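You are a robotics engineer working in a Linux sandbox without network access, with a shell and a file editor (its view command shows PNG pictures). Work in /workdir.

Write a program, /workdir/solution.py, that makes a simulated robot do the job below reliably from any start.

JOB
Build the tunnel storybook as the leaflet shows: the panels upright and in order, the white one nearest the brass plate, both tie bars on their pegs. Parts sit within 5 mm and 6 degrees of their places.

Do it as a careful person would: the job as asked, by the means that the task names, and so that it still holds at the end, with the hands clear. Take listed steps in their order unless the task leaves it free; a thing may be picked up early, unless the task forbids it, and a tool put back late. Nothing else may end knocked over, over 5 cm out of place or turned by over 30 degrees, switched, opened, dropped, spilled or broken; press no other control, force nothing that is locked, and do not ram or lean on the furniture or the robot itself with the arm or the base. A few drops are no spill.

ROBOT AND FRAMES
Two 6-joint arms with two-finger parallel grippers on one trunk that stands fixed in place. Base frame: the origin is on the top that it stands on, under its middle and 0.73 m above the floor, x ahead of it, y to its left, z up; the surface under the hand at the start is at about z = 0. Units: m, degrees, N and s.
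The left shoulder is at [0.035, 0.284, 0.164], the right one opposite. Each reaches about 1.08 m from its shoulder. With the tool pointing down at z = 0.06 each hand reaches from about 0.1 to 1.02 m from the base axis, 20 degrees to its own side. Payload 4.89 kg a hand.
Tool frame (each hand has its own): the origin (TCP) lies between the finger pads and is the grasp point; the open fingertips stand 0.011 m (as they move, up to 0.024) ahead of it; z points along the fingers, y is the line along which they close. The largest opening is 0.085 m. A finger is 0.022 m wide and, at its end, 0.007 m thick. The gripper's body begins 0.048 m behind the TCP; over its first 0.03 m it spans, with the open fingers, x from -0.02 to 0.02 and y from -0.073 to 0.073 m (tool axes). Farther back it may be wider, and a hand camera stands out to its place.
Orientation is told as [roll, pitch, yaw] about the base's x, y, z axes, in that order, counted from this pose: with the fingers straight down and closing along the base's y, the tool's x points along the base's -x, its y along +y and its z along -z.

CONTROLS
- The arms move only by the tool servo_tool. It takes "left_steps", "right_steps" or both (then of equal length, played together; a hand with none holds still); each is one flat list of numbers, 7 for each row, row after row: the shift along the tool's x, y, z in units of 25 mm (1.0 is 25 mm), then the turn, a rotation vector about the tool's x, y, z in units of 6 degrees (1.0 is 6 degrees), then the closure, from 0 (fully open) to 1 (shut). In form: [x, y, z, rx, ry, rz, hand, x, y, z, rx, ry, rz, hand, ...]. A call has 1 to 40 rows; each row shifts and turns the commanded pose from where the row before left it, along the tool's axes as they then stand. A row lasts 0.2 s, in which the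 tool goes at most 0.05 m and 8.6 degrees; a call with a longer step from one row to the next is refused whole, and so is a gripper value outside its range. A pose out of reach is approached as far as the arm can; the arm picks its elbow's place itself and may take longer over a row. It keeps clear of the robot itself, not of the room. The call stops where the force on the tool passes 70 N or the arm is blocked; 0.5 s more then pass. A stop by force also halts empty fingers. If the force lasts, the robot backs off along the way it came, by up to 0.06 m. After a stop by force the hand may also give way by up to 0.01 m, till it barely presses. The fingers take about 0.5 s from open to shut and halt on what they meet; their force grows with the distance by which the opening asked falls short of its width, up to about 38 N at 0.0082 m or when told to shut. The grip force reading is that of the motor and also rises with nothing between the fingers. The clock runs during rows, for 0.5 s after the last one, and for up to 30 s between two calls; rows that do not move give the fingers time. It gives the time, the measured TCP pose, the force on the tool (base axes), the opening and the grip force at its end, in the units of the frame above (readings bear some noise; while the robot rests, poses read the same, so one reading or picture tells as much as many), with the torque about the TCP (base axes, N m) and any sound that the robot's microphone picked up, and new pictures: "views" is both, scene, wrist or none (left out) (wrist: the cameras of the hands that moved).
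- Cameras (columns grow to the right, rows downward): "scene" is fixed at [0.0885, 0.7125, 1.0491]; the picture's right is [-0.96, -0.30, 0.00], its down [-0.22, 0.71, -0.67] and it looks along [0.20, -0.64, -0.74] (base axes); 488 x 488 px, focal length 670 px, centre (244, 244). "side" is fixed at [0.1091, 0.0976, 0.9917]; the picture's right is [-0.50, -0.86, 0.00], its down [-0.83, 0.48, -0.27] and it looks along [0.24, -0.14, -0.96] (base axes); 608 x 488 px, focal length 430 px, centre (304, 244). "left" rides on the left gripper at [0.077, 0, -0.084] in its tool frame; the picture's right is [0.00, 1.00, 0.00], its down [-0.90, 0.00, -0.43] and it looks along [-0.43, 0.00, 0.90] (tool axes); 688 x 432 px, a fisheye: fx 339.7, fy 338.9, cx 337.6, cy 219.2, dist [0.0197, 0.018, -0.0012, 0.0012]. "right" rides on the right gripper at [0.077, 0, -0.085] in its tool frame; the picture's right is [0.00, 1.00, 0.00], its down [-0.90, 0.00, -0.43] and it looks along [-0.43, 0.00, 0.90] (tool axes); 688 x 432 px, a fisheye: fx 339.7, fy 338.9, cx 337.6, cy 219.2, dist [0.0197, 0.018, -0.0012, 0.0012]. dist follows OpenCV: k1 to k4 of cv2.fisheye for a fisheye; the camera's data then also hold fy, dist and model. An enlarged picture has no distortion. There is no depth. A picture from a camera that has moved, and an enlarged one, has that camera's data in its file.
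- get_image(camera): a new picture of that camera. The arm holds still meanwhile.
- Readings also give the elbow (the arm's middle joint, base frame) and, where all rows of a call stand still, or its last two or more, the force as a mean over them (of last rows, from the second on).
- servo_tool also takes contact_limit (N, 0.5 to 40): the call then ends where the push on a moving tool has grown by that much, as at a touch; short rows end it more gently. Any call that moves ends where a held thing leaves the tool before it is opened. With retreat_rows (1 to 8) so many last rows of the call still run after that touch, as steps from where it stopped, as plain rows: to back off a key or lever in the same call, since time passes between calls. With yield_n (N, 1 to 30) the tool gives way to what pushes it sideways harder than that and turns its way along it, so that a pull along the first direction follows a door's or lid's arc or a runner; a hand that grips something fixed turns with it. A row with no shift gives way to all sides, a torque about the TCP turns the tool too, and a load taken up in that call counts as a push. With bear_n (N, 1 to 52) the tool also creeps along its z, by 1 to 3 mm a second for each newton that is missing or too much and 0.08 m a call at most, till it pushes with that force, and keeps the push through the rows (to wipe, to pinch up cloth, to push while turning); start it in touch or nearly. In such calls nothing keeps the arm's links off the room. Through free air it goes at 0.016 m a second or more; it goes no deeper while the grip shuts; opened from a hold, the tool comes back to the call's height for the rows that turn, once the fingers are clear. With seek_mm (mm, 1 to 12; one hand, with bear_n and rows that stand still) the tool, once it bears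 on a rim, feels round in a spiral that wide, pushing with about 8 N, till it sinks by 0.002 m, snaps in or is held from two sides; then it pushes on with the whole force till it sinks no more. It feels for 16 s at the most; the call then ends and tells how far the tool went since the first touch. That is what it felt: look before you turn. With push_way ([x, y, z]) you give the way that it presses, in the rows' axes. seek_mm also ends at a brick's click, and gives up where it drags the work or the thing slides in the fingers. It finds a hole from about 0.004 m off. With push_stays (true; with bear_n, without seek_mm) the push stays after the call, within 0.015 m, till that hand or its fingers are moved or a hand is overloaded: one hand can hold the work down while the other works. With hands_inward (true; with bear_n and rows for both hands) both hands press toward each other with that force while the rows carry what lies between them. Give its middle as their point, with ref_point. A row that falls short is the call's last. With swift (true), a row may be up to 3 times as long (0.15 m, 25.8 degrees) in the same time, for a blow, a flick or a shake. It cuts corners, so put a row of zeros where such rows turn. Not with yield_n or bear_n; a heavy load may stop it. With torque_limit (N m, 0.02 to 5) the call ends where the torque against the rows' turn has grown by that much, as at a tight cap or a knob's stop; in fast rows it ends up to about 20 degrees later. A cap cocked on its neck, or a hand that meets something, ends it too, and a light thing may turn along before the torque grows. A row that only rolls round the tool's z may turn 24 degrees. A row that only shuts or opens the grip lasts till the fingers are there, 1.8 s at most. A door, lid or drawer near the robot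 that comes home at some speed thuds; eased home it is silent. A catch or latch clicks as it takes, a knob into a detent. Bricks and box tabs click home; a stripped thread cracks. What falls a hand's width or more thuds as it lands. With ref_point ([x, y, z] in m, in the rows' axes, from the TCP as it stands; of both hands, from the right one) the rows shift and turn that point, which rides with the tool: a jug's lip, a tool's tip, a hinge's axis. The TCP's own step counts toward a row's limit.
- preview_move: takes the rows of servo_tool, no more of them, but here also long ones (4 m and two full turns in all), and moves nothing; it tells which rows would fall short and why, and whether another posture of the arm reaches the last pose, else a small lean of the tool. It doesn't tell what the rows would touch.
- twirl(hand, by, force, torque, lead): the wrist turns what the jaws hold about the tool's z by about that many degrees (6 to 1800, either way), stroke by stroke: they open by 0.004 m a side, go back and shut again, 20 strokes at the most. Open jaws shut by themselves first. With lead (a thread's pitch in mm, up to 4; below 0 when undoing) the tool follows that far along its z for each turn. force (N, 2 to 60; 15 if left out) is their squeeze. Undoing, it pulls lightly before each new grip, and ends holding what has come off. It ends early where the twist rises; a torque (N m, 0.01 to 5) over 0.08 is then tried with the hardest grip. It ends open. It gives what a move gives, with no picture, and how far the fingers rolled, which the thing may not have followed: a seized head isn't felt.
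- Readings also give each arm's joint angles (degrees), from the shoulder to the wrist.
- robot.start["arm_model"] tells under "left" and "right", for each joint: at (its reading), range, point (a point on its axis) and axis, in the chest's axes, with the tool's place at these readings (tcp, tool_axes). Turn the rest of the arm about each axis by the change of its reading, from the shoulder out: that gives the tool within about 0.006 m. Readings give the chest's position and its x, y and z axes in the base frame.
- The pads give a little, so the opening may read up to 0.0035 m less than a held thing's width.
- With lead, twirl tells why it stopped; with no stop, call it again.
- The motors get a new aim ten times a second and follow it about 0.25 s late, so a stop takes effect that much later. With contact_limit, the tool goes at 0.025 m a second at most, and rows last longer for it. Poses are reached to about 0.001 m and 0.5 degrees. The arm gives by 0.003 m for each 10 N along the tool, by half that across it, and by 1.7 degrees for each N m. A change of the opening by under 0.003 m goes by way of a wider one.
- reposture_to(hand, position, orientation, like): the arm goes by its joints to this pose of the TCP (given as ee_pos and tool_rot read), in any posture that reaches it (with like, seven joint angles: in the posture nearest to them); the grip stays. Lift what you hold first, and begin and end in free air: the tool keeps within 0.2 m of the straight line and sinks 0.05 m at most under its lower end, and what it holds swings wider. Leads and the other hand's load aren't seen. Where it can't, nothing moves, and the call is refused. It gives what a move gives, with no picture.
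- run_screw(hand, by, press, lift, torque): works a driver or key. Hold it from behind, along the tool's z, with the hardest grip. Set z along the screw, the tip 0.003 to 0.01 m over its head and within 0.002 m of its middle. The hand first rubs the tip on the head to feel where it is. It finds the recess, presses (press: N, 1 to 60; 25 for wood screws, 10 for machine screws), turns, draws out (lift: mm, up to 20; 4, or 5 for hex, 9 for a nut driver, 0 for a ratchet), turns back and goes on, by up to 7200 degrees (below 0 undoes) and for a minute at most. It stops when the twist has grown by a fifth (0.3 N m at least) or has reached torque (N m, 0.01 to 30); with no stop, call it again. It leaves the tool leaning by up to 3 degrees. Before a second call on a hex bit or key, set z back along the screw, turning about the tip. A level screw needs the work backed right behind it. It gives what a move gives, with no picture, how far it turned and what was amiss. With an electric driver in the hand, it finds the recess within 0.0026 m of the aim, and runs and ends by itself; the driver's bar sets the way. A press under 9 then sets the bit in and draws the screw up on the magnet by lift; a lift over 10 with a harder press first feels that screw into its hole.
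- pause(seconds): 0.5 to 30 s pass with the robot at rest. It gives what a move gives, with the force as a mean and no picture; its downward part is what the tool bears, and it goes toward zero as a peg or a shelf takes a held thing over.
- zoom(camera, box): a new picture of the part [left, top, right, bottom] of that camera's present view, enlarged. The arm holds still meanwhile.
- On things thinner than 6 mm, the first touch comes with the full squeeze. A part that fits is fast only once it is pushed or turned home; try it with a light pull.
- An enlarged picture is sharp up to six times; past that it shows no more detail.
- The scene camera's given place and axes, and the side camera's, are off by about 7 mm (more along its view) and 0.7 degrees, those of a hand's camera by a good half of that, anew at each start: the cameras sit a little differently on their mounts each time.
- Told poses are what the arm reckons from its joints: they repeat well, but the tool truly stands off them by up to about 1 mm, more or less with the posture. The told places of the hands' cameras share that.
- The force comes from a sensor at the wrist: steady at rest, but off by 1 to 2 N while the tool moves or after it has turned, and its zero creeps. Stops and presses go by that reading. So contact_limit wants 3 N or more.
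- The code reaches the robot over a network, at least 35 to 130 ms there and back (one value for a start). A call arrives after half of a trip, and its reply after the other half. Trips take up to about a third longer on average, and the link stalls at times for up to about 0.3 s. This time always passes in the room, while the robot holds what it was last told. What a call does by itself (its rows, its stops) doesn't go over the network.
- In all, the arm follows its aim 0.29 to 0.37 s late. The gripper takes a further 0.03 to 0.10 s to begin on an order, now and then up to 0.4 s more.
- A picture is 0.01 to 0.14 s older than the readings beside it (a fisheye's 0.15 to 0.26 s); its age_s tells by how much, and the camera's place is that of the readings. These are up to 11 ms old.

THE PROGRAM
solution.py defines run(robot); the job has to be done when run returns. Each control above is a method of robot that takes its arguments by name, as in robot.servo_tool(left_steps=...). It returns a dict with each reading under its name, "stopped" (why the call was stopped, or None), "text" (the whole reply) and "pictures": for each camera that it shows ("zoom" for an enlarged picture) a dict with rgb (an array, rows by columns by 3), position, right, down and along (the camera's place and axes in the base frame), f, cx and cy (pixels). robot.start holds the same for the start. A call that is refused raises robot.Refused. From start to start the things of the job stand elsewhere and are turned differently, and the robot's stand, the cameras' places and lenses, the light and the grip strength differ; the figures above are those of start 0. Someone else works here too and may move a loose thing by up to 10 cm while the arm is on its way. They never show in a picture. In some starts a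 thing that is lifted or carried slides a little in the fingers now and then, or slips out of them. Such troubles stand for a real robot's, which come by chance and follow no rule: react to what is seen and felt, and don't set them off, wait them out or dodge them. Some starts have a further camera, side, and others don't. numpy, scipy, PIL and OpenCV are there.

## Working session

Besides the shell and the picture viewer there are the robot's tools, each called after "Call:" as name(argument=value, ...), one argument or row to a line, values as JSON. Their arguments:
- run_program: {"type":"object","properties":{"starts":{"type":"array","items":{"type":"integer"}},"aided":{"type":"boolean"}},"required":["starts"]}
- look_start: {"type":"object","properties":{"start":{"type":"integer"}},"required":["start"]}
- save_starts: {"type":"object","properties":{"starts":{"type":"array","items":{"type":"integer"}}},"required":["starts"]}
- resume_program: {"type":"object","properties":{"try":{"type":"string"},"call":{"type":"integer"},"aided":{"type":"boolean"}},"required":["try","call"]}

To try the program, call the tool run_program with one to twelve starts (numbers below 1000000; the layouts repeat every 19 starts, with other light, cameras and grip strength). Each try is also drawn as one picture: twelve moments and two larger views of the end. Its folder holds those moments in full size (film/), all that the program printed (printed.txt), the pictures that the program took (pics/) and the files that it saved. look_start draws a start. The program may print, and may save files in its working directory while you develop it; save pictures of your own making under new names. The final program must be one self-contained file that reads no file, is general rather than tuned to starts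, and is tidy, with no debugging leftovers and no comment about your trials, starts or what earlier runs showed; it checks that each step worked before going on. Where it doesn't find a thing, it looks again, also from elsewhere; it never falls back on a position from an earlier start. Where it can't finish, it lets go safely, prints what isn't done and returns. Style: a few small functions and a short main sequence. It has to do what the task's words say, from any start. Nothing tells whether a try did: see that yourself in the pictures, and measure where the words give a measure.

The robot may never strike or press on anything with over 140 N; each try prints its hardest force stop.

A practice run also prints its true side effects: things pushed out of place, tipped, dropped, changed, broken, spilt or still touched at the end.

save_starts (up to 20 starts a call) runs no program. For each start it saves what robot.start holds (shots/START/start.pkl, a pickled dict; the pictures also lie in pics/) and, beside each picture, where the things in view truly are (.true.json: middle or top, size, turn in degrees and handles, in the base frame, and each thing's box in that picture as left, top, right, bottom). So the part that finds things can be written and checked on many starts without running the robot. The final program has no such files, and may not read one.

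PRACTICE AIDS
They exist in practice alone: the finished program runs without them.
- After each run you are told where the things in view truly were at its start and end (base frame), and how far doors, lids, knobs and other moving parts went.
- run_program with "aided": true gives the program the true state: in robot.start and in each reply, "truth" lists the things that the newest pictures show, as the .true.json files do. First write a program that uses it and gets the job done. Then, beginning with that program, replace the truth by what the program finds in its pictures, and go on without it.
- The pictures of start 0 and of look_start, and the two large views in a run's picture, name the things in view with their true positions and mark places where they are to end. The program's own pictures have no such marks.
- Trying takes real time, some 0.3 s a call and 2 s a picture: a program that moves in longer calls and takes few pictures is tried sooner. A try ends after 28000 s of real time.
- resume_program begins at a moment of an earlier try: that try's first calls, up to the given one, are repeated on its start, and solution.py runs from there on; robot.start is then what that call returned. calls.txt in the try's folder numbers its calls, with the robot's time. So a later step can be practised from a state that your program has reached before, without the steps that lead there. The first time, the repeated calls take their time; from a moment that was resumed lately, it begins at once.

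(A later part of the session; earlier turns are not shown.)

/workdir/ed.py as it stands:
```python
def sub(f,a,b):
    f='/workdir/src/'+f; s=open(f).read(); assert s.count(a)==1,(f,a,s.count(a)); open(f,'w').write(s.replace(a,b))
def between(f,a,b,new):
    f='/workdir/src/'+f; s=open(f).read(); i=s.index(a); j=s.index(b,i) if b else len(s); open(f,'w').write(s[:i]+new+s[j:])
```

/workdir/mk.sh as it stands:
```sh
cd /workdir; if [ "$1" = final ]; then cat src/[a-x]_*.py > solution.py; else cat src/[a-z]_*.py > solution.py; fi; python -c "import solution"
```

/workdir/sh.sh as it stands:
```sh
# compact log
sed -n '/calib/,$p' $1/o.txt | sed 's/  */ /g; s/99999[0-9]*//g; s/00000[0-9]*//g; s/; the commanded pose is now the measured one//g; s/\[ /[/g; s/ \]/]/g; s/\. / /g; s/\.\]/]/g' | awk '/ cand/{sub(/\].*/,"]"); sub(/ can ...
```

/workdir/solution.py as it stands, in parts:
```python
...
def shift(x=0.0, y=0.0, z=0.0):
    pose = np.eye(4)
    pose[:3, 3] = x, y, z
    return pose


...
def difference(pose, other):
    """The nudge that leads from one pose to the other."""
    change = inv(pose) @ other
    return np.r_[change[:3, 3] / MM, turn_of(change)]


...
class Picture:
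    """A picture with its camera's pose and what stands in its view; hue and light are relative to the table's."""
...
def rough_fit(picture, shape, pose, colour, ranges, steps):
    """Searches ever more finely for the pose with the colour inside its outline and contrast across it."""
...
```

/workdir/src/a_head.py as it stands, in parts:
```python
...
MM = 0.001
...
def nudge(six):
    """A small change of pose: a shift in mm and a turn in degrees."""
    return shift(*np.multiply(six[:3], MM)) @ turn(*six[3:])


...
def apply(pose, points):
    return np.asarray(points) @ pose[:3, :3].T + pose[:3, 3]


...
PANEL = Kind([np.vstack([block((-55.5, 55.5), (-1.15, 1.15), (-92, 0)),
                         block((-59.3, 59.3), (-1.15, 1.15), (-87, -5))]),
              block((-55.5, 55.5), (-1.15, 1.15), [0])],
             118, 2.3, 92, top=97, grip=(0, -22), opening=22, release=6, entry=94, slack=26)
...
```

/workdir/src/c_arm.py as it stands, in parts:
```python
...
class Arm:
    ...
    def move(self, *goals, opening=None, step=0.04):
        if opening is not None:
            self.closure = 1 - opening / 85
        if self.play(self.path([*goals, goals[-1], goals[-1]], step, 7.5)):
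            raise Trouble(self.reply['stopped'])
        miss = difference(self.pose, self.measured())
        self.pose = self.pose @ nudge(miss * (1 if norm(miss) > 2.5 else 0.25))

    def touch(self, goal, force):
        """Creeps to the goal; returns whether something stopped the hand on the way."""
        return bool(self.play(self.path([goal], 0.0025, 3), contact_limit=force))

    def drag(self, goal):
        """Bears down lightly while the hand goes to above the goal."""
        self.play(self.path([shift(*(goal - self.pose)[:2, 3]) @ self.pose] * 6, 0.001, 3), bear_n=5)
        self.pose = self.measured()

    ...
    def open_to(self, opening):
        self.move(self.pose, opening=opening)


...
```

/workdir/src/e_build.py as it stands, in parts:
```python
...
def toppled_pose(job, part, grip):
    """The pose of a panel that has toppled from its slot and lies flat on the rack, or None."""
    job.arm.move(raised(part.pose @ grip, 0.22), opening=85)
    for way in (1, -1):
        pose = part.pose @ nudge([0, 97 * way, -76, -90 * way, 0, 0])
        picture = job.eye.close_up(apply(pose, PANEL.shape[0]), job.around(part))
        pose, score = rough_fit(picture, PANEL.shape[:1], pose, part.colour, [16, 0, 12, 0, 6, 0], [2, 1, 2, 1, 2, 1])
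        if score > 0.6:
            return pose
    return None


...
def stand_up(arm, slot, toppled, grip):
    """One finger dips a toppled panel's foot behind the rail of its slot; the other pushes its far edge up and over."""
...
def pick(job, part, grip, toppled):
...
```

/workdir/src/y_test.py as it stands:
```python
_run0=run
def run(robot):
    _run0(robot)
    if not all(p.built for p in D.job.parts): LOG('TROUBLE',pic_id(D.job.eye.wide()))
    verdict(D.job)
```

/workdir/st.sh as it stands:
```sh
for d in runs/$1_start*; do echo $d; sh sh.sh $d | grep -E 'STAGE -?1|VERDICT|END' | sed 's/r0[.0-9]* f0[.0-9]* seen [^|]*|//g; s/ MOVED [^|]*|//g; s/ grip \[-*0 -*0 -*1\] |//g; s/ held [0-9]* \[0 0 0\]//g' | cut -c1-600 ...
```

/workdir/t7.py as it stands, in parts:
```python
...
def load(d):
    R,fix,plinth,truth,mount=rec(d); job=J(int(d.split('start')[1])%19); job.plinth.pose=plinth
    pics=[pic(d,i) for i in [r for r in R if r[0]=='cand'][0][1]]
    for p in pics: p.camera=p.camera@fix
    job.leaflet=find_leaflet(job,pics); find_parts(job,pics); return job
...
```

```bash
cd /workdir && sh st.sh 065
```

```text
runs/065_start13
# 178 pink panel |  grip [-0 -8 1] | STAGE 1.0 -38 5 | r0.33 r0.87 TOPPLED 192 [0.5 -62.9 21 90 0.3] [-0 -64.5] | grip [-0 -8 1] | RACK 198 [-13 1] | RACK 199 [-27 0] | STOOD 199 | ! 201 pick the fingers closed to 0 mm instead of 2 | r0.29 r0.21 TOPPLED 205 [0.5 -11.9 23 74 0.3] None | r0.19 f0.27  pink panel [25.1 -0.7 28 -1 74]; teal panel [1 -0.3 0 -1 0]; yellow panel [-3 -0.2 0 -1 2]; green panel [-3.2 -0 0 -1 0]; white panel [-1 -0.1 0 -1 2]; back tie bar [0 -0 0 0 0]; front tie bar [-0.5 -1.3 0 -1 0]; r0.16 f0.24  r0.17 f0.21  r0.15 f0.26  pink panel [51.9 -7.1 28 23 74]; teal panel [-1.
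TROUBLE 281 |VERDICT BAD 323.5 [('pink panel', array([211 , 80.5, 55 , 2 , 74])), ('teal panel', array([-265 , -28.5, 27 , -19 , 0])), ('yellow panel', array([203 , -75.5, 27 , 2 , 2])), ('green panel', array([-221 , -121.5, 27 , -19 , 0])), ('white panel', array([207 , 48.5, 27 , 2 , 2])), ('back tie bar', array([-90., -284., 126., 30., 0])), ('front tie bar', array([-90., -154., 126., 30., 0]))] |
END calls 281 t 544.6 real 922 cpu 102 |
runs/065_start16
# 186 pink panel |  STAGE 1.0 -37 -5 | r0.30 r0.89 TOPPLED 200 [1.5 -46.5 21 90 0.5] [0.5 -46.5] | touch 1 9.1 | RACK 207 [-17 4] | RACK 208 [-23 7] | STOOD 208 | ! 210 pick the fingers closed to 0 mm instead of 2 | r0.31 r0.21 TOPPLED 214 [1.2 -9.4 23 69 -0.5] None | r0.22 f0.35  pink panel [11.9 -2.4 28 36 69]; teal panel [0 -0 0 -1 0]; yellow panel [-2.2 0.4 0 0 2]; green panel [0 -0 0 -1 0]; white panel [-0.5 1.9 0 0 2]; back tie bar [-0.4 -1.4 0 0 0]; front tie bar [-1.1 1.9 0 2 0]; r0.20 f0.20  r0.21 f0.30  r0.17 f0.30  pink panel [47.3 -16.8 28 30 69]; teal panel [-2.4 -1.4 0 -1 0]; yel
TROUBLE 290 |VERDICT BAD 299.7 [('pink panel', array([277 , 47.5, 55 , 15 , 69])), ('teal panel', array([-241 , 52.5, 27 , -16 , 0])), ('yellow panel', array([229 , -99.5, 27 , 15 , 2])), ('green panel', array([-205 , -43.5, 27 , -16 , 0])), ('white panel', array([253 , 21.5, 27 , 15 , 2])), ('back tie bar', array([-86., -258., 126., 30., 0])), ('front tie bar', array([-86., -128., 126., 30., 0]))] |
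END calls 290 t 556.5 real 969 cpu 104 |
runs/065_start18
# 176 pink panel |  grip [-0 -8 1] | STAGE 1.0 -38 6 | RACK 184 [19 -4] | r0.24 r0.17 TOPPLED 190 [-1.4 -20.1 51 0 1.2] None | r0.26 f0.52  pink panel [2.1 -0.7 0 -1 0]; teal panel [0.9 -2 0 1 2]; yellow panel [-2 -0.3 0 -1 0]; green panel [0 -0 0 1 0]; white panel [1.1 -0.8 0 -1 0]; back tie bar [0 0 0 -1 0]; front tie bar [2 -0 0 0 0];  grip [0 -8 -1] | err [-0.4 -0 -1.2 -0.2 0] | touch 1 8.6 | 
# 229 teal panel |  RACK 236 [4 0] | STAGE 1.0 -41 5 | r0.33 r0.87 TOPPLED 243 [-1.4 -55.8 21 90 0.3] [-0.5 -56] | RACK 249 [-15 0] | STOOD 250 | err [0.4 0.2 1 0.1 0] | touch 1 10.8 | 
# 290 green panel |  STAGE 1.0 97 6 | r0.14 r0.93 TOPPLED 304 [-2.3 -56.3 21 90 0.2] [-1 -57.5] | touch 1 1.3 | RACK 310 [4 0] | RACK 311 [-11 0] | STOOD 312 | err [1 -0.2 0.6 0.3 0] | touch 1 10.1 | 
# 323 white panel |  STAGE 1.0 8 -6 | r0.34 r0.37 TOPPLED 337 [-1.5 -48.1 23 110 0.3] None | r0.32 f0.62  white panel [270 -103.3 28 11 110]; back tie bar [0 0 0 -1 0]; front tie bar [2 -0 0 0 0]; r0.24 f0.43  r0.22 f0.42  seen 396 None | white panel [455.7 -113 28 11 110]; back tie bar [1.7 1 0 -1 0]; front tie bar [2 -2 0 0 0]; r0.34 f0.37  r0.31 f0.31  seen 449 None |
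TROUBLE 451 |VERDICT BAD 364.6 [('white panel', array([244 , 117.5, 55 , 8 , 110])), ('back tie bar', array([-11., -342., 126., 29., 0])), ('front tie bar', array([-11., -212., 126., 29., 0]))] |
END calls 451 t 752.4 real 1229 cpu 102 |
runs/065_start3
# 188 pink panel |  STAGE 1.0 -37 -4 | r0.20 r0.92 TOPPLED 202 [1.3 -44.3 21 90 0.4] [0.6 -44] | touch 1 8.8 | RACK 209 [-4 -1] | STOOD 210 | ! 212 pick the fingers closed to 0 mm instead of 2 | r0.32 r0.92 TOPPLED 216 [2 -47.8 21 90 0.4] [0.7 -48] | touch 1 8.5 | RACK 223 [-13 -5] | RACK 224 [-21 -9] | STOOD 224 | ! 226 pick the fingers closed to 0 mm instead of 2 | r0.29 r0.23 TOPPLED 230 [0.6 -13.4 23 73 -0.6] None | r0.21 f0.30  pink panel [25.3 -20.8 28 4 73]; teal panel [-3.1 0.7 0 1 0]; yellow panel [-1.9 3 0 1 2]; green panel [-1 -0.1 0 1 0]; white panel [0.7 4.1 0 1 2]; back tie bar [
TROUBLE 306 |VERDICT BAD 341.7 [('pink panel', array([221 , -29.5, 55 , -23 , 73])), ('teal panel', array([-246 , 83.5, 27 , 7 , 0])), ('yellow panel', array([296 , -168.5, 27 , -23 , 2])), ('green panel', array([-262 , -17.5, 27 , 7 , 0])), ('white panel', array([260 , -52.5, 27 , -23 , 2])), ('back tie bar', array([-34., -243., 126., -1., 0])), ('front tie bar', array([-34., -113., 126., -1., 0]))] |
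END calls 306 t 598.3 real 1025 cpu 106 |
runs/065_start60
# 176 pink panel |  STAGE 1.0 -37 6 | r0.32 r0.92 TOPPLED 190 [-0.5 -61.4 21 90 0.3] [0.1 -61] | RACK 196 [-14 -7] | RACK 197 [-7 -3] | STOOD 197 | RACK 198 [14 6] | err [1.1 0.4 1.1 0.3 0] | touch 1 11.1 | 
# 208 teal panel |  STAGE -1.0 -37 4 | r0.86 TOPPLED 221 [-0.9 55.6 21 90 -0.2] [-0 55.5] | touch 1 -0.7 | RACK 227 [-4 1] | RACK 228 [6 -2] | STOOD 229 | err [0.9 0.2 0.4 0 0] | touch 1 9.8 | 
# 269 green panel |  STAGE 1.0 99 5 | r0.13 r0.91 TOPPLED 283 [-0.6 -55.4 21 90 -0.1] [-0 -55.5] | RACK 289 [-9 1] | RACK 290 [-5 1] | STOOD 290 | err [-0.5 0.2 -1.3 -0.3 0] | touch 1 9.0 | 
# 301 white panel |  STAGE -1.0 5 6 | r0.87 TOPPLED 314 [0.2 56.6 21 90 -0.4] [-0 57] | RACK 320 [9 4] | STOOD 321 | err [-0.2 -0.3 -1 -0.2 0] | touch 1 9.1 | 
# 351 front tie bar | r0.66  r0.70 f0.95 held 363 [-0.4 -0.8 0] err [-0.3 0.4 0.1 -0.1 0] | touch 1 9.9 | r0.67 VERDICT OK 2.2 [] |
END calls 371 t 770.5 real 1260 cpu 66 |
runs/065_start8
# 192 pink panel |  STAGE 1.0 -37 -4 | r0.25 r0.84 TOPPLED 206 [2.7 -47.5 21 90 0.5] [1 -47] | touch 1 9.9 | RACK 212 [-13 1] | STOOD 213 | ! 215 pick the fingers closed to 0 mm instead of 2 | r0.33 r0.65 TOPPLED 219 [2 -38.5 23 69 -0.5] [0.4 -41] | touch 1 -0.7 | RACK 225 [13 -2] | RACK 226 [-9 1] | STOOD 227 | ! 229 pick the fingers closed to 0 mm instead of 2 | r0.33 r0.59 TOPPLED 233 [2.4 -43.5 23 72 0.5] None | r0.35 f0.41  pink panel [30.5 -9.4 28 1 72]; teal panel [-3.2 -1.7 0 0 2]; yellow panel [1 0.1 0 -2 0]; green panel [-9.1 -0.1 0 0 0]; white panel [-2 0.9 0 1 0]; back tie bar [0.3
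TROUBLE 309 |VERDICT BAD 281.8 [('pink panel', array([243 , 24.5, 55 , 4 , 72])), ('teal panel', array([-204 , -49.5, 27 , -6 , 2])), ('yellow panel', array([230 , -128.5, 27 , 4 , 0])), ('green panel', array([-190 , -150.5, 27 , -6 , 0])), ('white panel', array([237 , -5.5, 27 , 4 , 0])), ('back tie bar', array([2., -252., 126., 12., 0])), ('front tie bar', array([2., -122., 126., 12., 0]))] |
END calls 309 t 611.1 real 987 cpu 100 |
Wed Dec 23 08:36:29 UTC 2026
```

```bash
cd /workdir && python - <<'E'
from ed import *
between('e_build.py','def stand_up(','def pick(','''def stand_up(arm, slot, toppled, grip):
    """Wedges a toppled panel's foot down behind the rail of its slot, then pushes its risen far edge up and over."""
    along, middle, _ = apply(inv(slot) @ toppled, [0, 0, -PANEL.height / 2 * MM]) / MM
    way = np.sign(middle)

    def hand_at(aside, down, roll=-5):
        return slot @ nudge([along, aside * way, -down, roll * way, 0, 0]) @ grip

    arm.move(hand_at(abs(middle) + 8, -40, 6), opening=80)
    arm.touch(hand_at(abs(middle) + 8, 69, 6), 3)
    for aside in (66, 71, 76):
        if arm.pose[2, 3] > hand_at(aside, 64)[2, 3]:  # the foot still rests on the rail
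            arm.drag(hand_at(aside, 64))
    arm.move(hand_at(56, 69, 6), hand_at(56, 20, 6), step=0.005)
    arm.open_to(50)
    arc = (75, 20), (75, 49), (67, 49), (59, 34), (47, 19), (30, 8), (8, 0, 0)
    arm.move(*(hand_at(*point) for point in arc), step=0.005)


''')
E
sh mk.sh && echo built
```

```text
built
```

Call:
run_program(
  starts=[18,60,3,8,13,16],
  aided=true,
)

```text
start 18: the program ran to its end; ended at 503 s after 266 calls; force stops 0; side effects: none; picture: runs/066_start18/film.png
truly, at the start (base frame, m): black pleated side middle [0.401, 0.079, 0.069], turned -178.0 degrees; black pleated side middle [0.473, -0.36, 0.069], turned 171.0 degrees; white painted panel middle [0.379, -0.345, 0.051], turned -99.0 degrees; green painted panel middle [0.216, 0.074, 0.051], turned -88.0 degrees; yellow painted panel middle [0.29, -0.331, 0.051], turned -99.0 degrees; teal painted panel middle [0.351, 0.078, 0.051], turned -88.0 degrees; pink painted panel middle [0.424, -0.352, 0.051], turned -99.0 degrees; blue painted panel middle [0.261, 0.075, 0.051], turned -88.0 degrees; red painted panel middle [0.335, -0.338, 0.051], turned -99.0 degrees; orange painted panel middle [0.306, 0.076, 0.051], turned -88.0 degrees; dark tie bar middle [0.114, -0.102, 0.005], turned 61.0 degrees; dark tie bar middle [0.516, -0.12, 0.005], turned -89.0 degrees; slotted rack middle [0.387, -0.346, 0.01], turned -99.0 degrees; storybook leaflet middle [0.657, -0.034, 0.133], turned -86.0 degrees; dark wooden plinth middle [0.39, -0.112, 0.019], turned -90.0 degrees; slotted rack middle [0.314, 0.076, 0.01], turned -88.0 degrees
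truly, at the end (base frame, m): black pleated side middle [0.39, -0.054, 0.076], turned -90.0 degrees; black pleated side middle [0.39, -0.17, 0.076], turned 90.0 degrees; white painted panel middle [0.381, -0.345, 0.051], turned -99.0 degrees; green painted panel middle [0.217, 0.074, 0.051], turned -88.0 degrees; yellow painted panel middle [0.292, -0.331, 0.051], turned -99.0 degrees; teal painted panel middle [0.352, 0.078, 0.051], turned -88.0 degrees; pink painted panel middle [0.501, -0.364, 0.017], turned -99.0 degrees; blue painted panel middle [0.416, -0.113, 0.078], turned -90.0 degrees; red painted panel middle [0.433, -0.113, 0.078], turned -90.0 degrees; orange painted panel middle [0.45, -0.112, 0.078], turned -90.0 degrees; dark tie bar middle [0.114, -0.102, 0.005], turned 61.0 degrees; dark tie bar middle [0.128, 0.066, 0.005], turned -90.0 degrees; slotted rack middle [0.389, -0.347, 0.01], turned -99.0 degrees; dark wooden plinth middle [0.39, -0.112, 0.019], turned -90.0 degrees; storybook leaflet middle [0.657, -0.034, 0.133], turned -86.0 degrees
truly, parts that move: orange page flap turns from 180 (shut) to 0 (open) degrees: -0 at the start, -0 to -0 on the way, -0 at the end; purple page flap turns from 180 (shut) to 0 (open) degrees: -0 at the start, -0 to -0 on the way, -0 at the end
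orange panel: staged
red panel: staged
blue panel: staged
pink panel: staged
Stopped: the pink panel was not found
Not in place: pink panel, teal panel, yellow panel, green panel, white panel, back tie bar, front tie bar

start 60: the program ran to its end; ended at 713 s after 364 calls; force stops 0; side effects: none; picture: runs/066_start60/film.png
truly, at the start (base frame, m): black pleated side middle [0.514, 0.127, 0.069], turned 173.0 degrees; black pleated side middle [0.403, -0.319, 0.069], turned -156.0 degrees; white painted panel middle [0.316, -0.357, 0.051], turned -66.0 degrees; green painted panel middle [0.33, 0.149, 0.051], turned -97.0 degrees; yellow painted panel middle [0.234, -0.393, 0.051], turned -66.0 degrees; teal painted panel middle [0.464, 0.133, 0.051], turned -97.0 degrees; pink painted panel middle [0.357, -0.339, 0.051], turned -66.0 degrees; blue painted panel middle [0.375, 0.143, 0.051], turned -97.0 degrees; red painted panel middle [0.275, -0.375, 0.051], turned -66.0 degrees; orange painted panel middle [0.42, 0.138, 0.051], turned -97.0 degrees; dark tie bar middle [0.212, -0.079, 0.005], turned -179.0 degrees; dark tie bar middle [0.534, -0.178, 0.005], turned -92.0 degrees; storybook leaflet middle [0.674, -0.112, 0.133], turned -90.0 degrees; brown front cover middle [0.54, 0.392, 0.014], turned -90.0 degrees; orange page flap middle [0.455, 0.37, 0.012], turned to -0.0 degrees (shut 180.0, open 0.0); dark wooden plinth middle [0.39, -0.112, 0.019], turned -90.0 degrees
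truly, at the end (base frame, m): black pleated side middle [0.391, -0.171, 0.076], turned 90.0 degrees; black pleated side middle [0.391, -0.054, 0.076], turned -90.0 degrees; white painted panel middle [0.311, -0.359, 0.051], turned -66.0 degrees; green painted panel middle [0.307, 0.152, 0.018], turned -94.0 degrees; yellow painted panel middle [0.366, -0.112, 0.078], turned -90.0 degrees; teal painted panel middle [0.383, -0.112, 0.078], turned -90.0 degrees; pink painted panel middle [0.4, -0.113, 0.078], turned -90.0 degrees; blue painted panel middle [0.416, -0.113, 0.078], turned -90.0 degrees; red painted panel middle [0.434, -0.113, 0.078], turned -90.0 degrees; orange painted panel middle [0.451, -0.113, 0.078], turned -90.0 degrees; dark tie bar middle [0.212, -0.079, 0.005], turned -179.0 degrees; dark tie bar middle [0.182, 0.0, 0.005], turned 180.0 degrees; slotted rack middle [0.422, 0.138, 0.01], turned -97.0 degrees; purple page flap middle [0.315, 0.37, 0.012], turned to -0.0 degrees (shut 180.0, open 0.0); purple fold-up page middle [0.26, 0.392, 0.012], turned -90.0 degrees; orange fold-up page middle [0.4, 0.392, 0.012], turned -90.0 degrees
truly, parts that move: orange page flap turns from 180 (shut) to 0 (open) degrees: -0 at the start, -0 to -0 on the way, -0 at the end; purple page flap turns from 180 (shut) to 0 (open) degrees: -0 at the start, -0 to -0 on the way, -0 at the end
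orange panel: staged
red panel: staged
blue panel: staged
pink panel: staged
teal panel: staged
yellow panel: staged
green panel: staged
Stopped: the green panel was not found
Not in place: green panel, white panel, back tie bar, front tie bar

start 3: the program ran to its end; ended at 641 s after 317 calls; force stops 0; side effects: none; picture: runs/066_start3/film.png
truly, at the start (base frame, m): black pleated side middle [0.514, 0.127, 0.069], turned 173.0 degrees; black pleated side middle [0.403, -0.319, 0.069], turned -156.0 degrees; white painted panel middle [0.316, -0.357, 0.051], turned -66.0 degrees; green painted panel middle [0.33, 0.149, 0.051], turned -97.0 degrees; yellow painted panel middle [0.234, -0.393, 0.051], turned -66.0 degrees; teal painted panel middle [0.464, 0.133, 0.051], turned -97.0 degrees; pink painted panel middle [0.357, -0.339, 0.051], turned -66.0 degrees; blue painted panel middle [0.375, 0.143, 0.051], turned -97.0 degrees; red painted panel middle [0.275, -0.375, 0.051], turned -66.0 degrees; orange painted panel middle [0.42, 0.138, 0.051], turned -97.0 degrees; dark tie bar middle [0.212, -0.079, 0.005], turned -179.0 degrees; dark tie bar middle [0.534, -0.178, 0.005], turned -92.0 degrees; storybook leaflet middle [0.674, -0.112, 0.133], turned -90.0 degrees; slotted rack middle [0.428, 0.137, 0.01], turned -97.0 degrees; orange page flap middle [0.455, 0.37, 0.012], turned to -0.0 degrees (shut 180.0, open 0.0); brown front cover middle [0.54, 0.392, 0.014], turned -90.0 degrees
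truly, at the end (base frame, m): black pleated side middle [0.39, -0.171, 0.076], turned 90.0 degrees; black pleated side middle [0.391, -0.055, 0.076], turned -90.0 degrees; white painted panel middle [0.313, -0.358, 0.051], turned -66.0 degrees; green painted panel middle [0.327, 0.149, 0.051], turned -97.0 degrees; yellow painted panel middle [0.231, -0.394, 0.051], turned -66.0 degrees; teal painted panel middle [0.536, 0.123, 0.018], turned -97.0 degrees; pink painted panel middle [0.398, -0.114, 0.078], turned -90.0 degrees; blue painted panel middle [0.416, -0.113, 0.078], turned -90.0 degrees; red painted panel middle [0.433, -0.113, 0.078], turned -90.0 degrees; orange painted panel middle [0.45, -0.113, 0.078], turned -90.0 degrees; dark tie bar middle [0.212, -0.079, 0.005], turned -179.0 degrees; dark tie bar middle [0.182, -0.001, 0.005], turned 180.0 degrees; slotted rack middle [0.424, 0.138, 0.01], turned -97.0 degrees; orange page flap middle [0.455, 0.37, 0.012], turned to -0.0 degrees (shut 180.0, open 0.0); orange fold-up page middle [0.4, 0.392, 0.012], turned -90.0 degrees; brown front cover middle [0.54, 0.392, 0.014], turned -90.0 degrees
truly, parts that move: orange page flap turns from 180 (shut) to 0 (open) degrees: -0 at the start, -0 to -0 on the way, -0 at the end; purple page flap turns from 180 (shut) to 0 (open) degrees: -0 at the start, -0 to -0 on the way, -0 at the end
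orange panel: staged
red panel: staged
blue panel: staged
pink panel: staged
teal panel: staged
teal panel: stopped in row 10 (left hand): the held thing left the tool; the commanded pose is now the measured one
Stopped: the teal panel was not found
Not in place: teal panel, yellow panel, green panel, white panel, back tie bar, front tie bar

start 8: the program ran to its end; ended at 807 s after 387 calls; force stops 0; side effects: none; picture: runs/066_start8/film.png
truly, at the start (base frame, m): black pleated side middle [0.377, 0.147, 0.069], turned -174.0 degrees; black pleated side middle [0.428, -0.307, 0.069], turned 176.0 degrees; white painted panel middle [0.334, -0.3, 0.051], turned -94.0 degrees; green painted panel middle [0.194, 0.127, 0.051], turned -84.0 degrees; yellow painted panel middle [0.244, -0.293, 0.051], turned -94.0 degrees; teal painted panel middle [0.328, 0.141, 0.051], turned -84.0 degrees; pink painted panel middle [0.379, -0.303, 0.051], turned -94.0 degrees; blue painted panel middle [0.238, 0.132, 0.051], turned -84.0 degrees; red painted panel middle [0.289, -0.296, 0.051], turned -94.0 degrees; orange painted panel middle [0.283, 0.136, 0.051], turned -84.0 degrees; dark tie bar middle [0.203, -0.065, 0.005], turned -102.0 degrees; dark tie bar middle [0.515, -0.041, 0.005], turned 90.0 degrees; storybook leaflet middle [0.663, -0.075, 0.133], turned -86.0 degrees; dark wooden plinth middle [0.39, -0.062, 0.019], turned -90.0 degrees; brown front cover middle [0.54, 0.442, 0.014], turned -90.0 degrees; orange page flap middle [0.455, 0.42, 0.012], turned to -0.0 degrees (shut 180.0, open 0.0)
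truly, at the end (base frame, m): black pleated side middle [0.391, -0.004, 0.076], turned -90.0 degrees; black pleated side middle [0.391, -0.121, 0.076], turned 90.0 degrees; white painted panel middle [0.331, -0.062, 0.078], turned -90.0 degrees; green painted panel middle [0.349, -0.063, 0.078], turned -90.0 degrees; yellow painted panel middle [0.366, -0.063, 0.078], turned -90.0 degrees; teal painted panel middle [0.383, -0.063, 0.078], turned -90.0 degrees; pink painted panel middle [0.4, -0.063, 0.078], turned -90.0 degrees; blue painted panel middle [0.416, -0.063, 0.078], turned -90.0 degrees; red painted panel middle [0.433, -0.062, 0.078], turned -90.0 degrees; orange painted panel middle [0.451, -0.063, 0.078], turned -90.0 degrees; dark tie bar middle [0.325, -0.063, 0.131], turned -90.0 degrees; dark tie bar middle [0.455, -0.063, 0.131], turned 90.0 degrees; dark wooden plinth middle [0.391, -0.063, 0.019], turned -90.0 degrees; slotted rack middle [0.346, -0.301, 0.01], turned -94.0 degrees; slotted rack middle [0.296, 0.138, 0.01], turned -84.0 degrees; storybook leaflet middle [0.663, -0.075, 0.133], turned -86.0 degrees
truly, parts that move: orange page flap turns from 180 (shut) to 0 (open) degrees: -0 at the start, -0 to -0 on the way, -0 at the end; purple page flap turns from 180 (shut) to 0 (open) degrees: -0 at the start, -0 to -0 on the way, -0 at the end
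orange panel: staged
red panel: staged
blue panel: staged
blue panel: stopped in row 9 (left hand): the held thing left the tool; the commanded pose is now the measured one
pink panel: staged
teal panel: staged
yellow panel: staged
green panel: staged
white panel: staged
The storybook is built.

start 13: the program ran to its end; ended at 588 s after 299 calls; force stops 0; side effects: none; picture: runs/066_start13/film.png
truly, at the start (base frame, m): black pleated side middle [0.395, 0.168, 0.069], turned -161.0 degrees; black pleated side middle [0.513, -0.323, 0.069], turned 178.0 degrees; white painted panel middle [0.418, -0.32, 0.051], turned -92.0 degrees; green painted panel middle [0.221, 0.107, 0.051], turned -71.0 degrees; yellow painted panel middle [0.328, -0.317, 0.051], turned -92.0 degrees; teal painted panel middle [0.348, 0.152, 0.051], turned -71.0 degrees; pink painted panel middle [0.463, -0.322, 0.051], turned -92.0 degrees; blue painted panel middle [0.263, 0.122, 0.051], turned -71.0 degrees; red painted panel middle [0.373, -0.319, 0.051], turned -92.0 degrees; orange painted panel middle [0.306, 0.137, 0.051], turned -71.0 degrees; dark tie bar middle [0.137, -0.147, 0.005], turned -113.0 degrees; dark tie bar middle [0.533, -0.093, 0.005], turned -95.0 degrees; storybook leaflet middle [0.669, -0.139, 0.133], turned -88.0 degrees; brown front cover middle [0.54, 0.393, 0.014], turned -90.0 degrees; orange page flap middle [0.455, 0.37, 0.012], turned to -0.0 degrees (shut 180.0, open 0.0); slotted rack middle [0.426, -0.32, 0.01], turned -92.0 degrees
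truly, at the end (base frame, m): black pleated side middle [0.391, -0.054, 0.076], turned -90.0 degrees; black pleated side middle [0.391, -0.171, 0.076], turned 90.0 degrees; white painted panel middle [0.415, -0.32, 0.051], turned -92.0 degrees; green painted panel middle [0.219, 0.106, 0.051], turned -71.0 degrees; yellow painted panel middle [0.325, -0.317, 0.051], turned -92.0 degrees; teal painted panel middle [0.325, 0.144, 0.021], turned -70.0 degrees; pink painted panel middle [0.4, -0.113, 0.078], turned -90.0 degrees; blue painted panel middle [0.417, -0.113, 0.078], turned -90.0 degrees; red painted panel middle [0.434, -0.112, 0.078], turned -90.0 degrees; orange painted panel middle [0.451, -0.112, 0.078], turned -90.0 degrees; dark tie bar middle [0.137, -0.147, 0.005], turned -113.0 degrees; dark tie bar middle [0.177, -0.015, 0.005], turned -45.0 degrees; slotted rack middle [0.311, 0.139, 0.01], turned -70.0 degrees; purple page flap middle [0.315, 0.37, 0.012], turned to -0.0 degrees (shut 180.0, open 0.0); orange fold-up page middle [0.4, 0.393, 0.012], turned -90.0 degrees; orange page flap middle [0.455, 0.37, 0.012], turned to -0.0 degrees (shut 180.0, open 0.0)
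truly, parts that move: orange page flap turns from 180 (shut) to 0 (open) degrees: -0 at the start, -0 to -0 on the way, -0 at the end; purple page flap turns from 180 (shut) to 0 (open) degrees: -0 at the start, -0 to -0 on the way, -0 at the end
orange panel: staged
red panel: staged
blue panel: staged
pink panel: staged
teal panel: staged
Stopped: the teal panel was not found
Not in place: teal panel, yellow panel, green panel, white panel, back tie bar, front tie bar

start 16: the program ran to its end; ended at 880 s after 418 calls; force stops 0; side effects: none; picture: runs/066_start16/film.png
truly, at the start (base frame, m): black pleated side middle [0.431, 0.191, 0.069], turned -164.0 degrees; black pleated side middle [0.433, -0.35, 0.069], turned 166.0 degrees; white painted panel middle [0.342, -0.326, 0.051], turned -104.0 degrees; green painted panel middle [0.253, 0.141, 0.051], turned -74.0 degrees; yellow painted panel middle [0.254, -0.304, 0.051], turned -104.0 degrees; teal painted panel middle [0.383, 0.178, 0.051], turned -74.0 degrees; pink painted panel middle [0.385, -0.337, 0.051], turned -104.0 degrees; blue painted panel middle [0.297, 0.154, 0.051], turned -74.0 degrees; red painted panel middle [0.298, -0.315, 0.051], turned -104.0 degrees; orange painted panel middle [0.34, 0.166, 0.051], turned -74.0 degrees; dark tie bar middle [0.191, -0.019, 0.005], turned -124.0 degrees; dark tie bar middle [0.145, -0.186, 0.005], turned 175.0 degrees; storybook leaflet middle [0.605, -0.14, 0.133], turned -93.0 degrees; slotted rack middle [0.349, -0.328, 0.01], turned -104.0 degrees; dark wooden plinth middle [0.34, -0.062, 0.019], turned -90.0 degrees; brown front cover middle [0.49, 0.442, 0.014], turned -90.0 degrees
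truly, at the end (base frame, m): black pleated side middle [0.341, -0.005, 0.076], turned -90.0 degrees; black pleated side middle [0.341, -0.122, 0.076], turned 90.0 degrees; white painted panel middle [0.282, -0.064, 0.078], turned -90.0 degrees; green painted panel middle [0.299, -0.063, 0.078], turned -90.0 degrees; yellow painted panel middle [0.316, -0.063, 0.078], turned -90.0 degrees; teal painted panel middle [0.333, -0.063, 0.078], turned -90.0 degrees; pink painted panel middle [0.349, -0.064, 0.078], turned -90.0 degrees; blue painted panel middle [0.366, -0.063, 0.078], turned -90.0 degrees; red painted panel middle [0.383, -0.063, 0.078], turned -90.0 degrees; orange painted panel middle [0.4, -0.063, 0.078], turned -90.0 degrees; dark tie bar middle [0.405, -0.064, 0.131], turned -90.0 degrees; dark tie bar middle [0.275, -0.063, 0.131], turned 90.0 degrees; dark wooden plinth middle [0.341, -0.063, 0.019], turned -90.0 degrees; storybook leaflet middle [0.605, -0.14, 0.133], turned -93.0 degrees; slotted rack middle [0.35, -0.33, 0.01], turned -105.0 degrees; slotted rack middle [0.346, 0.168, 0.01], turned -75.0 degrees
truly, parts that move: purple page flap turns from 180 (shut) to 0 (open) degrees: -0 at the start, -0 to -0 on the way, -0 at the end; orange page flap turns from 180 (shut) to 0 (open) degrees: -0 at the start, -0 to -0 on the way, -0 at the end
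orange panel: staged
red panel: staged
blue panel: staged
pink panel: staged
teal panel: staged
teal panel: the fingers closed to 0 mm instead of 2
yellow panel: staged
yellow panel: stopped in row 8 (left hand): the held thing left the tool; the commanded pose is now the measured one
green panel: staged
white panel: staged
The storybook is built.
```

```bash
cd /workdir && sed -i "s/| cut -c1-600/| sed 's,.*VERDICT,VERDICT,; s,array.*,,; s,  [a-z]* panel \\\\[.*,,' | cut -c1-500/" st.sh && sh st.sh 066
```

```text
runs/066_start13
# 176 pink panel |  grip [-0 -8 1] | STAGE 1.0 -38 4 | r0.33 r0.86 TOPPLED 190 [0.6 -59.4 21 90 0.1] [0 -60.5] | grip [-0 -8 1] | STOOD 198 | err [-0.6 0 0.5 0.2 0] | touch 1 10.2 | 
# 209 teal panel |  STAGE -1.0 -37 -5 | r0.47 r0.21 TOPPLED 223 [1.6 22.6 21 90 0.4] None | r0.37 f0.39
VERDICT BAD 320.3 [('teal panel', 
END calls 299 t 587.8 real 786 cpu 103 |
runs/066_start16
# 186 pink panel |  STAGE 1.0 -38 -4 | r0.31 r0.86 TOPPLED 200 [1.3 -47.5 21 90 -0.4] [0.9 -47.5] | touch 1 9.4 | RACK 207 [-4 1] | STOOD 209 | err [0.5 -0.2 -1.2 -0.1 0] | touch 1 7.9 | 
# 220 teal panel |  STAGE -1.0 -37 -6 | r0.92 TOPPLED 233 [0.6 44.9 21 90 -0.4] [-0.5 45] | touch 1 9.4 | RACK 240 [-4 -1] | STOOD 243 | ! 245 pick the fingers closed to 0 mm instead of 2 | r0.90 TOPPLED 248 [0.3 51.2 21 90 0.6] [-0.5 51] | touch 1 8.9 | RACK 257 [7 1] | RACK 259 [5 2] | STOOD 259 | err [-0.1 -0.1 0.3 0.2 0] | touch 1 9.9 | 
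# 311 green panel |  STAGE 1.0 101 -6 | r0.10 r0.94 TOPPLED 325 [0.8 -44.2 21 90 -0.1] [-0.5 -43.5] | touch 1 9.4 | RACK 332 [-5 -1] | STOOD 334 | err [-1.7 -0.2 -0.2 0 0] | touch 1 9.6 | 
# 345 white panel |  STAGE 1.0 4 -5 | r0.26 r0.78 TOPPLED 359 [1.9 -45.5 21 90 -0] [0.9 -46] | touch 1 8.8 | STOOD 368 | err [0 -0.1 1.1 -0.3 0] | touch 1 10.6 | 
VERDICT OK 1.4 [] |
END calls 418 t 879.5 real 1131 cpu 70 |
runs/066_start18
# 176 pink panel |  grip [-0 -8 1] | STAGE 1.0 -37 6 | r0.35 r0.27 TOPPLED 190 [-0.7 -75.9 17 111 -0] None | r0.35 f0.58
VERDICT BAD 363.7 [('pink panel', 
END calls 266 t 502.9 real 734 cpu 105 |
runs/066_start3
# 176 pink panel |  STAGE 1.0 -37 -6 | r0.21 r0.94 TOPPLED 190 [1.6 -44.3 21 90 0.4] [0.5 -44] | touch 1 8.5 | STOOD 201 | SLID 204 [0.2 -0.4 -5.8 0.1 -0] w 1.9 z 0.259 | err [-0.2 0.4 5.8 -0.1 0] | touch 1 15.7 | 
# 212 teal panel |  STAGE 1.0 -37 4 | r0.34 r0.91 TOPPLED 226 [0.7 -54.5 21 90 -0.1] [-0.5 -54] | touch 1 9.2 | RACK 233 [-4 1] | STOOD 235 | STOP 237 stopped in row 10 (left hand): the held thing left the tool | ! 237 pick stopped in row 10 (left hand): the held thing left the tool | r0.34 r0.35 TOPPLED 241 [-0.2 -71.7 18 111 -0.1] None | r0.34 f0.69
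VERDICT BAD 312.3 [('teal panel', 
END calls 317 t 640.9 real 851 cpu 103 |
runs/066_start60
# 178 pink panel |  STAGE 1.0 -37 4 | r0.32 r0.92 TOPPLED 192 [-1.1 -54.3 21 90 0.3] [-0.5 -54.5] | RACK 200 [-4 -2] | STOOD 200 | SLID 203 [0.5 -0.5 -5.5 -0.1 -1] w 2.0 z 0.259 | err [-0.5 0.5 5.5 0.1 1] | touch 1 15.5 | 
# 211 teal panel |  STAGE 1.0 -37 -4 | r0.29 r0.85 TOPPLED 225 [-0.3 -47.9 21 90 -0.3] [0 -47.5] | touch 1 9.5 | RACK 232 [-4 1] | STOOD 234 | err [1.2 0 -0.5 0.1 0] | touch 1 9.0 | r0.77 f1.00 seen 245 [-0.7 -0.2 0.3 0.1 0] |
# 274 green panel |  STAGE 1.0 99 -4 | r0.22 r0.29 TOPPLED 288 [0.4 18.2 18 70 2.8] None | r0.42 f0.47
VERDICT BAD 276.7 [('green panel', 
END calls 364 t 713.4 real 959 cpu 97 |
runs/066_start8
# 188 pink panel |  STAGE 1.0 -37 -6 | r0.31 r0.85 TOPPLED 202 [1.9 -47.5 21 90 -0.7] [0.5 -47] | touch 1 9.5 | STOOD 211 | err [-1.1 -0.1 -1.1 0.2 0] | touch 1 7.9 | 
# 222 teal panel |  STAGE -1.0 -37 5 | r0.90 TOPPLED 235 [1.1 55.7 21 90 -0.2] [-0.5 56] | touch 1 -0.1 | RACK 243 [-4 -1] | STOOD 243 | RACK 244 [7 1] | err [-1.6 0.6 0.4 0.1 0] | touch 1 9.7 | 
# 283 green panel |  STAGE 1.0 96 4 | r0.15 r0.94 TOPPLED 297 [1.1 -55.5 21 90 -0] [0 -55] | touch 1 -0.1 | RACK 303 [-4 -1] | STOOD 305 | err [-2.1 0 1.4 -0.2 0] | touch 1 11.0 | 
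# 316 white panel |  STAGE -1.0 8 5 | r0.90 TOPPLED 329 [2.4 55.2 21 90 0.5] [-0 55.5] | RACK 335 [5 0] | STOOD 337 | err [-2.4 0.1 -0.6 0 0] | touch 1 9.1 | 
VERDICT OK 1.1 [] |
END calls 387 t 807.0 real 975 cpu 70 |
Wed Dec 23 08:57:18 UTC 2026
```

```bash
cd /workdir && python - <<'E'
from ed import *
sub('e_build.py','nudge([0, 97 * way, -76, -90 * way, 0, 0])','nudge([0, PANEL.height * way, -76, -90 * way, 0, 0])')
sub('e_build.py','[16, 0, 12, 0, 6, 0]','[16, 0, 22, 0, 6, 0]')
E
rm -f src/z_more.py; cp y_keep.txt src/y_test.py; sh mk.sh final && cp solution.py old/final_v7.py; awk 'length>120' solution.py; python -m pyflakes solution.py 2>&1 | head; wc -l solution.py; diff old/final_v6.py solution.py
```

```text
python3.13: No module named pyflakes
921 solution.py
434a435,439
>     def drag(self, goal):
>         """Bears down lightly while the hand goes to above the goal."""
>         self.play(self.path([shift(*(goal - self.pose)[:2, 3]) @ self.pose] * 6, 0.001, 3), bear_n=5)
>         self.pose = self.measured()
> 
739a745,756
> def toppled_pose(job, part, grip):
>     """The pose of a panel that has toppled from its slot and lies flat on the rack, or None."""
>     job.arm.move(raised(part.pose @ grip, 0.22), opening=85)
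>     for way in (1, -1):
>         pose = part.pose @ nudge([0, PANEL.height * way, -76, -90 * way, 0, 0])
>         picture = job.eye.close_up(apply(pose, PANEL.shape[0]), job.around(part))
>         pose, score = rough_fit(picture, PANEL.shape[:1], pose, part.colour, [16, 0, 22, 0, 6, 0], [2, 1, 2, 1, 2, 1])
>         if score > 0.6:
>             return pose
>     return None
> 
> 
764c781,800
< def pick(job, part, grip):
---
> def stand_up(arm, slot, toppled, grip):
>     """Wedges a toppled panel's foot down behind the rail of its slot, then pushes its risen far edge up and over."""
>     along, middle, _ = apply(inv(slot) @ toppled, [0, 0, -PANEL.height / 2 * MM]) / MM
>     way = np.sign(middle)
> 
>     def hand_at(aside, down, roll=-5):
>         return slot @ nudge([along, aside * way, -down, roll * way, 0, 0]) @ grip
> 
>     arm.move(hand_at(abs(middle) + 8, -40, 6), opening=80)
>     arm.touch(hand_at(abs(middle) + 8, 69, 6), 3)
>     for aside in (66, 71, 76):
>         if arm.pose[2, 3] > hand_at(aside, 64)[2, 3]:  # the foot still rests on the rail
>             arm.drag(hand_at(aside, 64))
>     arm.move(hand_at(56, 69, 6), hand_at(56, 20, 6), step=0.005)
>     arm.open_to(50)
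>     arc = (75, 20), (75, 49), (67, 49), (59, 34), (47, 19), (30, 8), (8, 0, 0)
>     arm.move(*(hand_at(*point) for point in arc), step=0.005)
> 
> 
> def pick(job, part, grip, toppled):
767c803,807
<     arm.touch(tool, 6)
---
>     if toppled is None:
>         arm.touch(tool, 6)
>     else:
>         stand_up(arm, part.pose, toppled, grip)
>         tool = arm.pose
777c817
<     clear = drawn_clear(job, kind, part.pose)
---
>     clear = drawn_clear(job, kind, tool @ inv(grip))
825a866
>     toppled = None
827c868,869
<         part.pose = locate(job, part)
---
>         if toppled is None:
>             part.pose = locate(job, part)
835c877
<             pick(job, part, grip)
---
>             pick(job, part, grip, toppled)
841a884
>         toppled = toppled_pose(job, part, grip) if part.kind is PANEL and part.pose is not goal else None
```

```bash
cd /workdir && cat > t_top.py <<'E'
import glob,pickle,numpy as np,time
from multiprocessing import Pool
from solution import *
def one(d):
    out=[]
    rec=pickle.load(open(d+'/rec.pkl','rb'))[0]
    for r in rec:
        if r[0]=='rough' and list(r[5][0])==[16,0,12,0,6,0]:
            p=Picture(*pickle.load(open(d+'/p%d.pkl'%r[1],'rb')))
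            pose,s=rough_fit(p,r[2],r[3]@shift(z=-.005),r[4],[16,0,22,0,6,0],r[5][1])
            out.append((d[5:],r[1],r[4],round(float(r[6][1]),2),round(float(s),2),round(float(norm(difference(pose,r[6][0]))),1)))
    return out
with Pool(6) as P: res=sum(P.map(one,glob.glob('runs/06[0456]_*')),[])
neg=[r for r in res if r[3]<=.6]; pos=[r for r in res if r[3]>.6]
print(len(neg),sorted(neg,key=lambda r:-r[4])[:9]); print(len(pos),min(r[4] for r in pos),sorted(r[5] for r in pos)[-5:])
E
OMP_NUM_THREADS=1 python t_top.py
```

```text
231 [('066_start13', 222, 'teal', 0.47, 0.78, 22.0), ('065_start8', 233, 'pink', 0.59, 0.59, 0.0), ('064_start18', 205, 'pink', 0.53, 0.53, 0.7), ('064_start100', 243, 'yellow', 0.49, 0.48, 0.0), ('065_start18', 273, 'yellow', 0.46, 0.45, 0.0), ('066_start18', 130, 'red', 0.46, 0.45, 0.0), ('064_start18', 132, 'red', 0.44, 0.44, 0.0), ('066_start60', 102, 'orange', 0.46, 0.44, 0.0), ('060_start18', 132, 'red', 0.45, 0.44, 0.0)]
64 0.65 [0.0, 0.0, 0.0, 0.5, 0.5]
```

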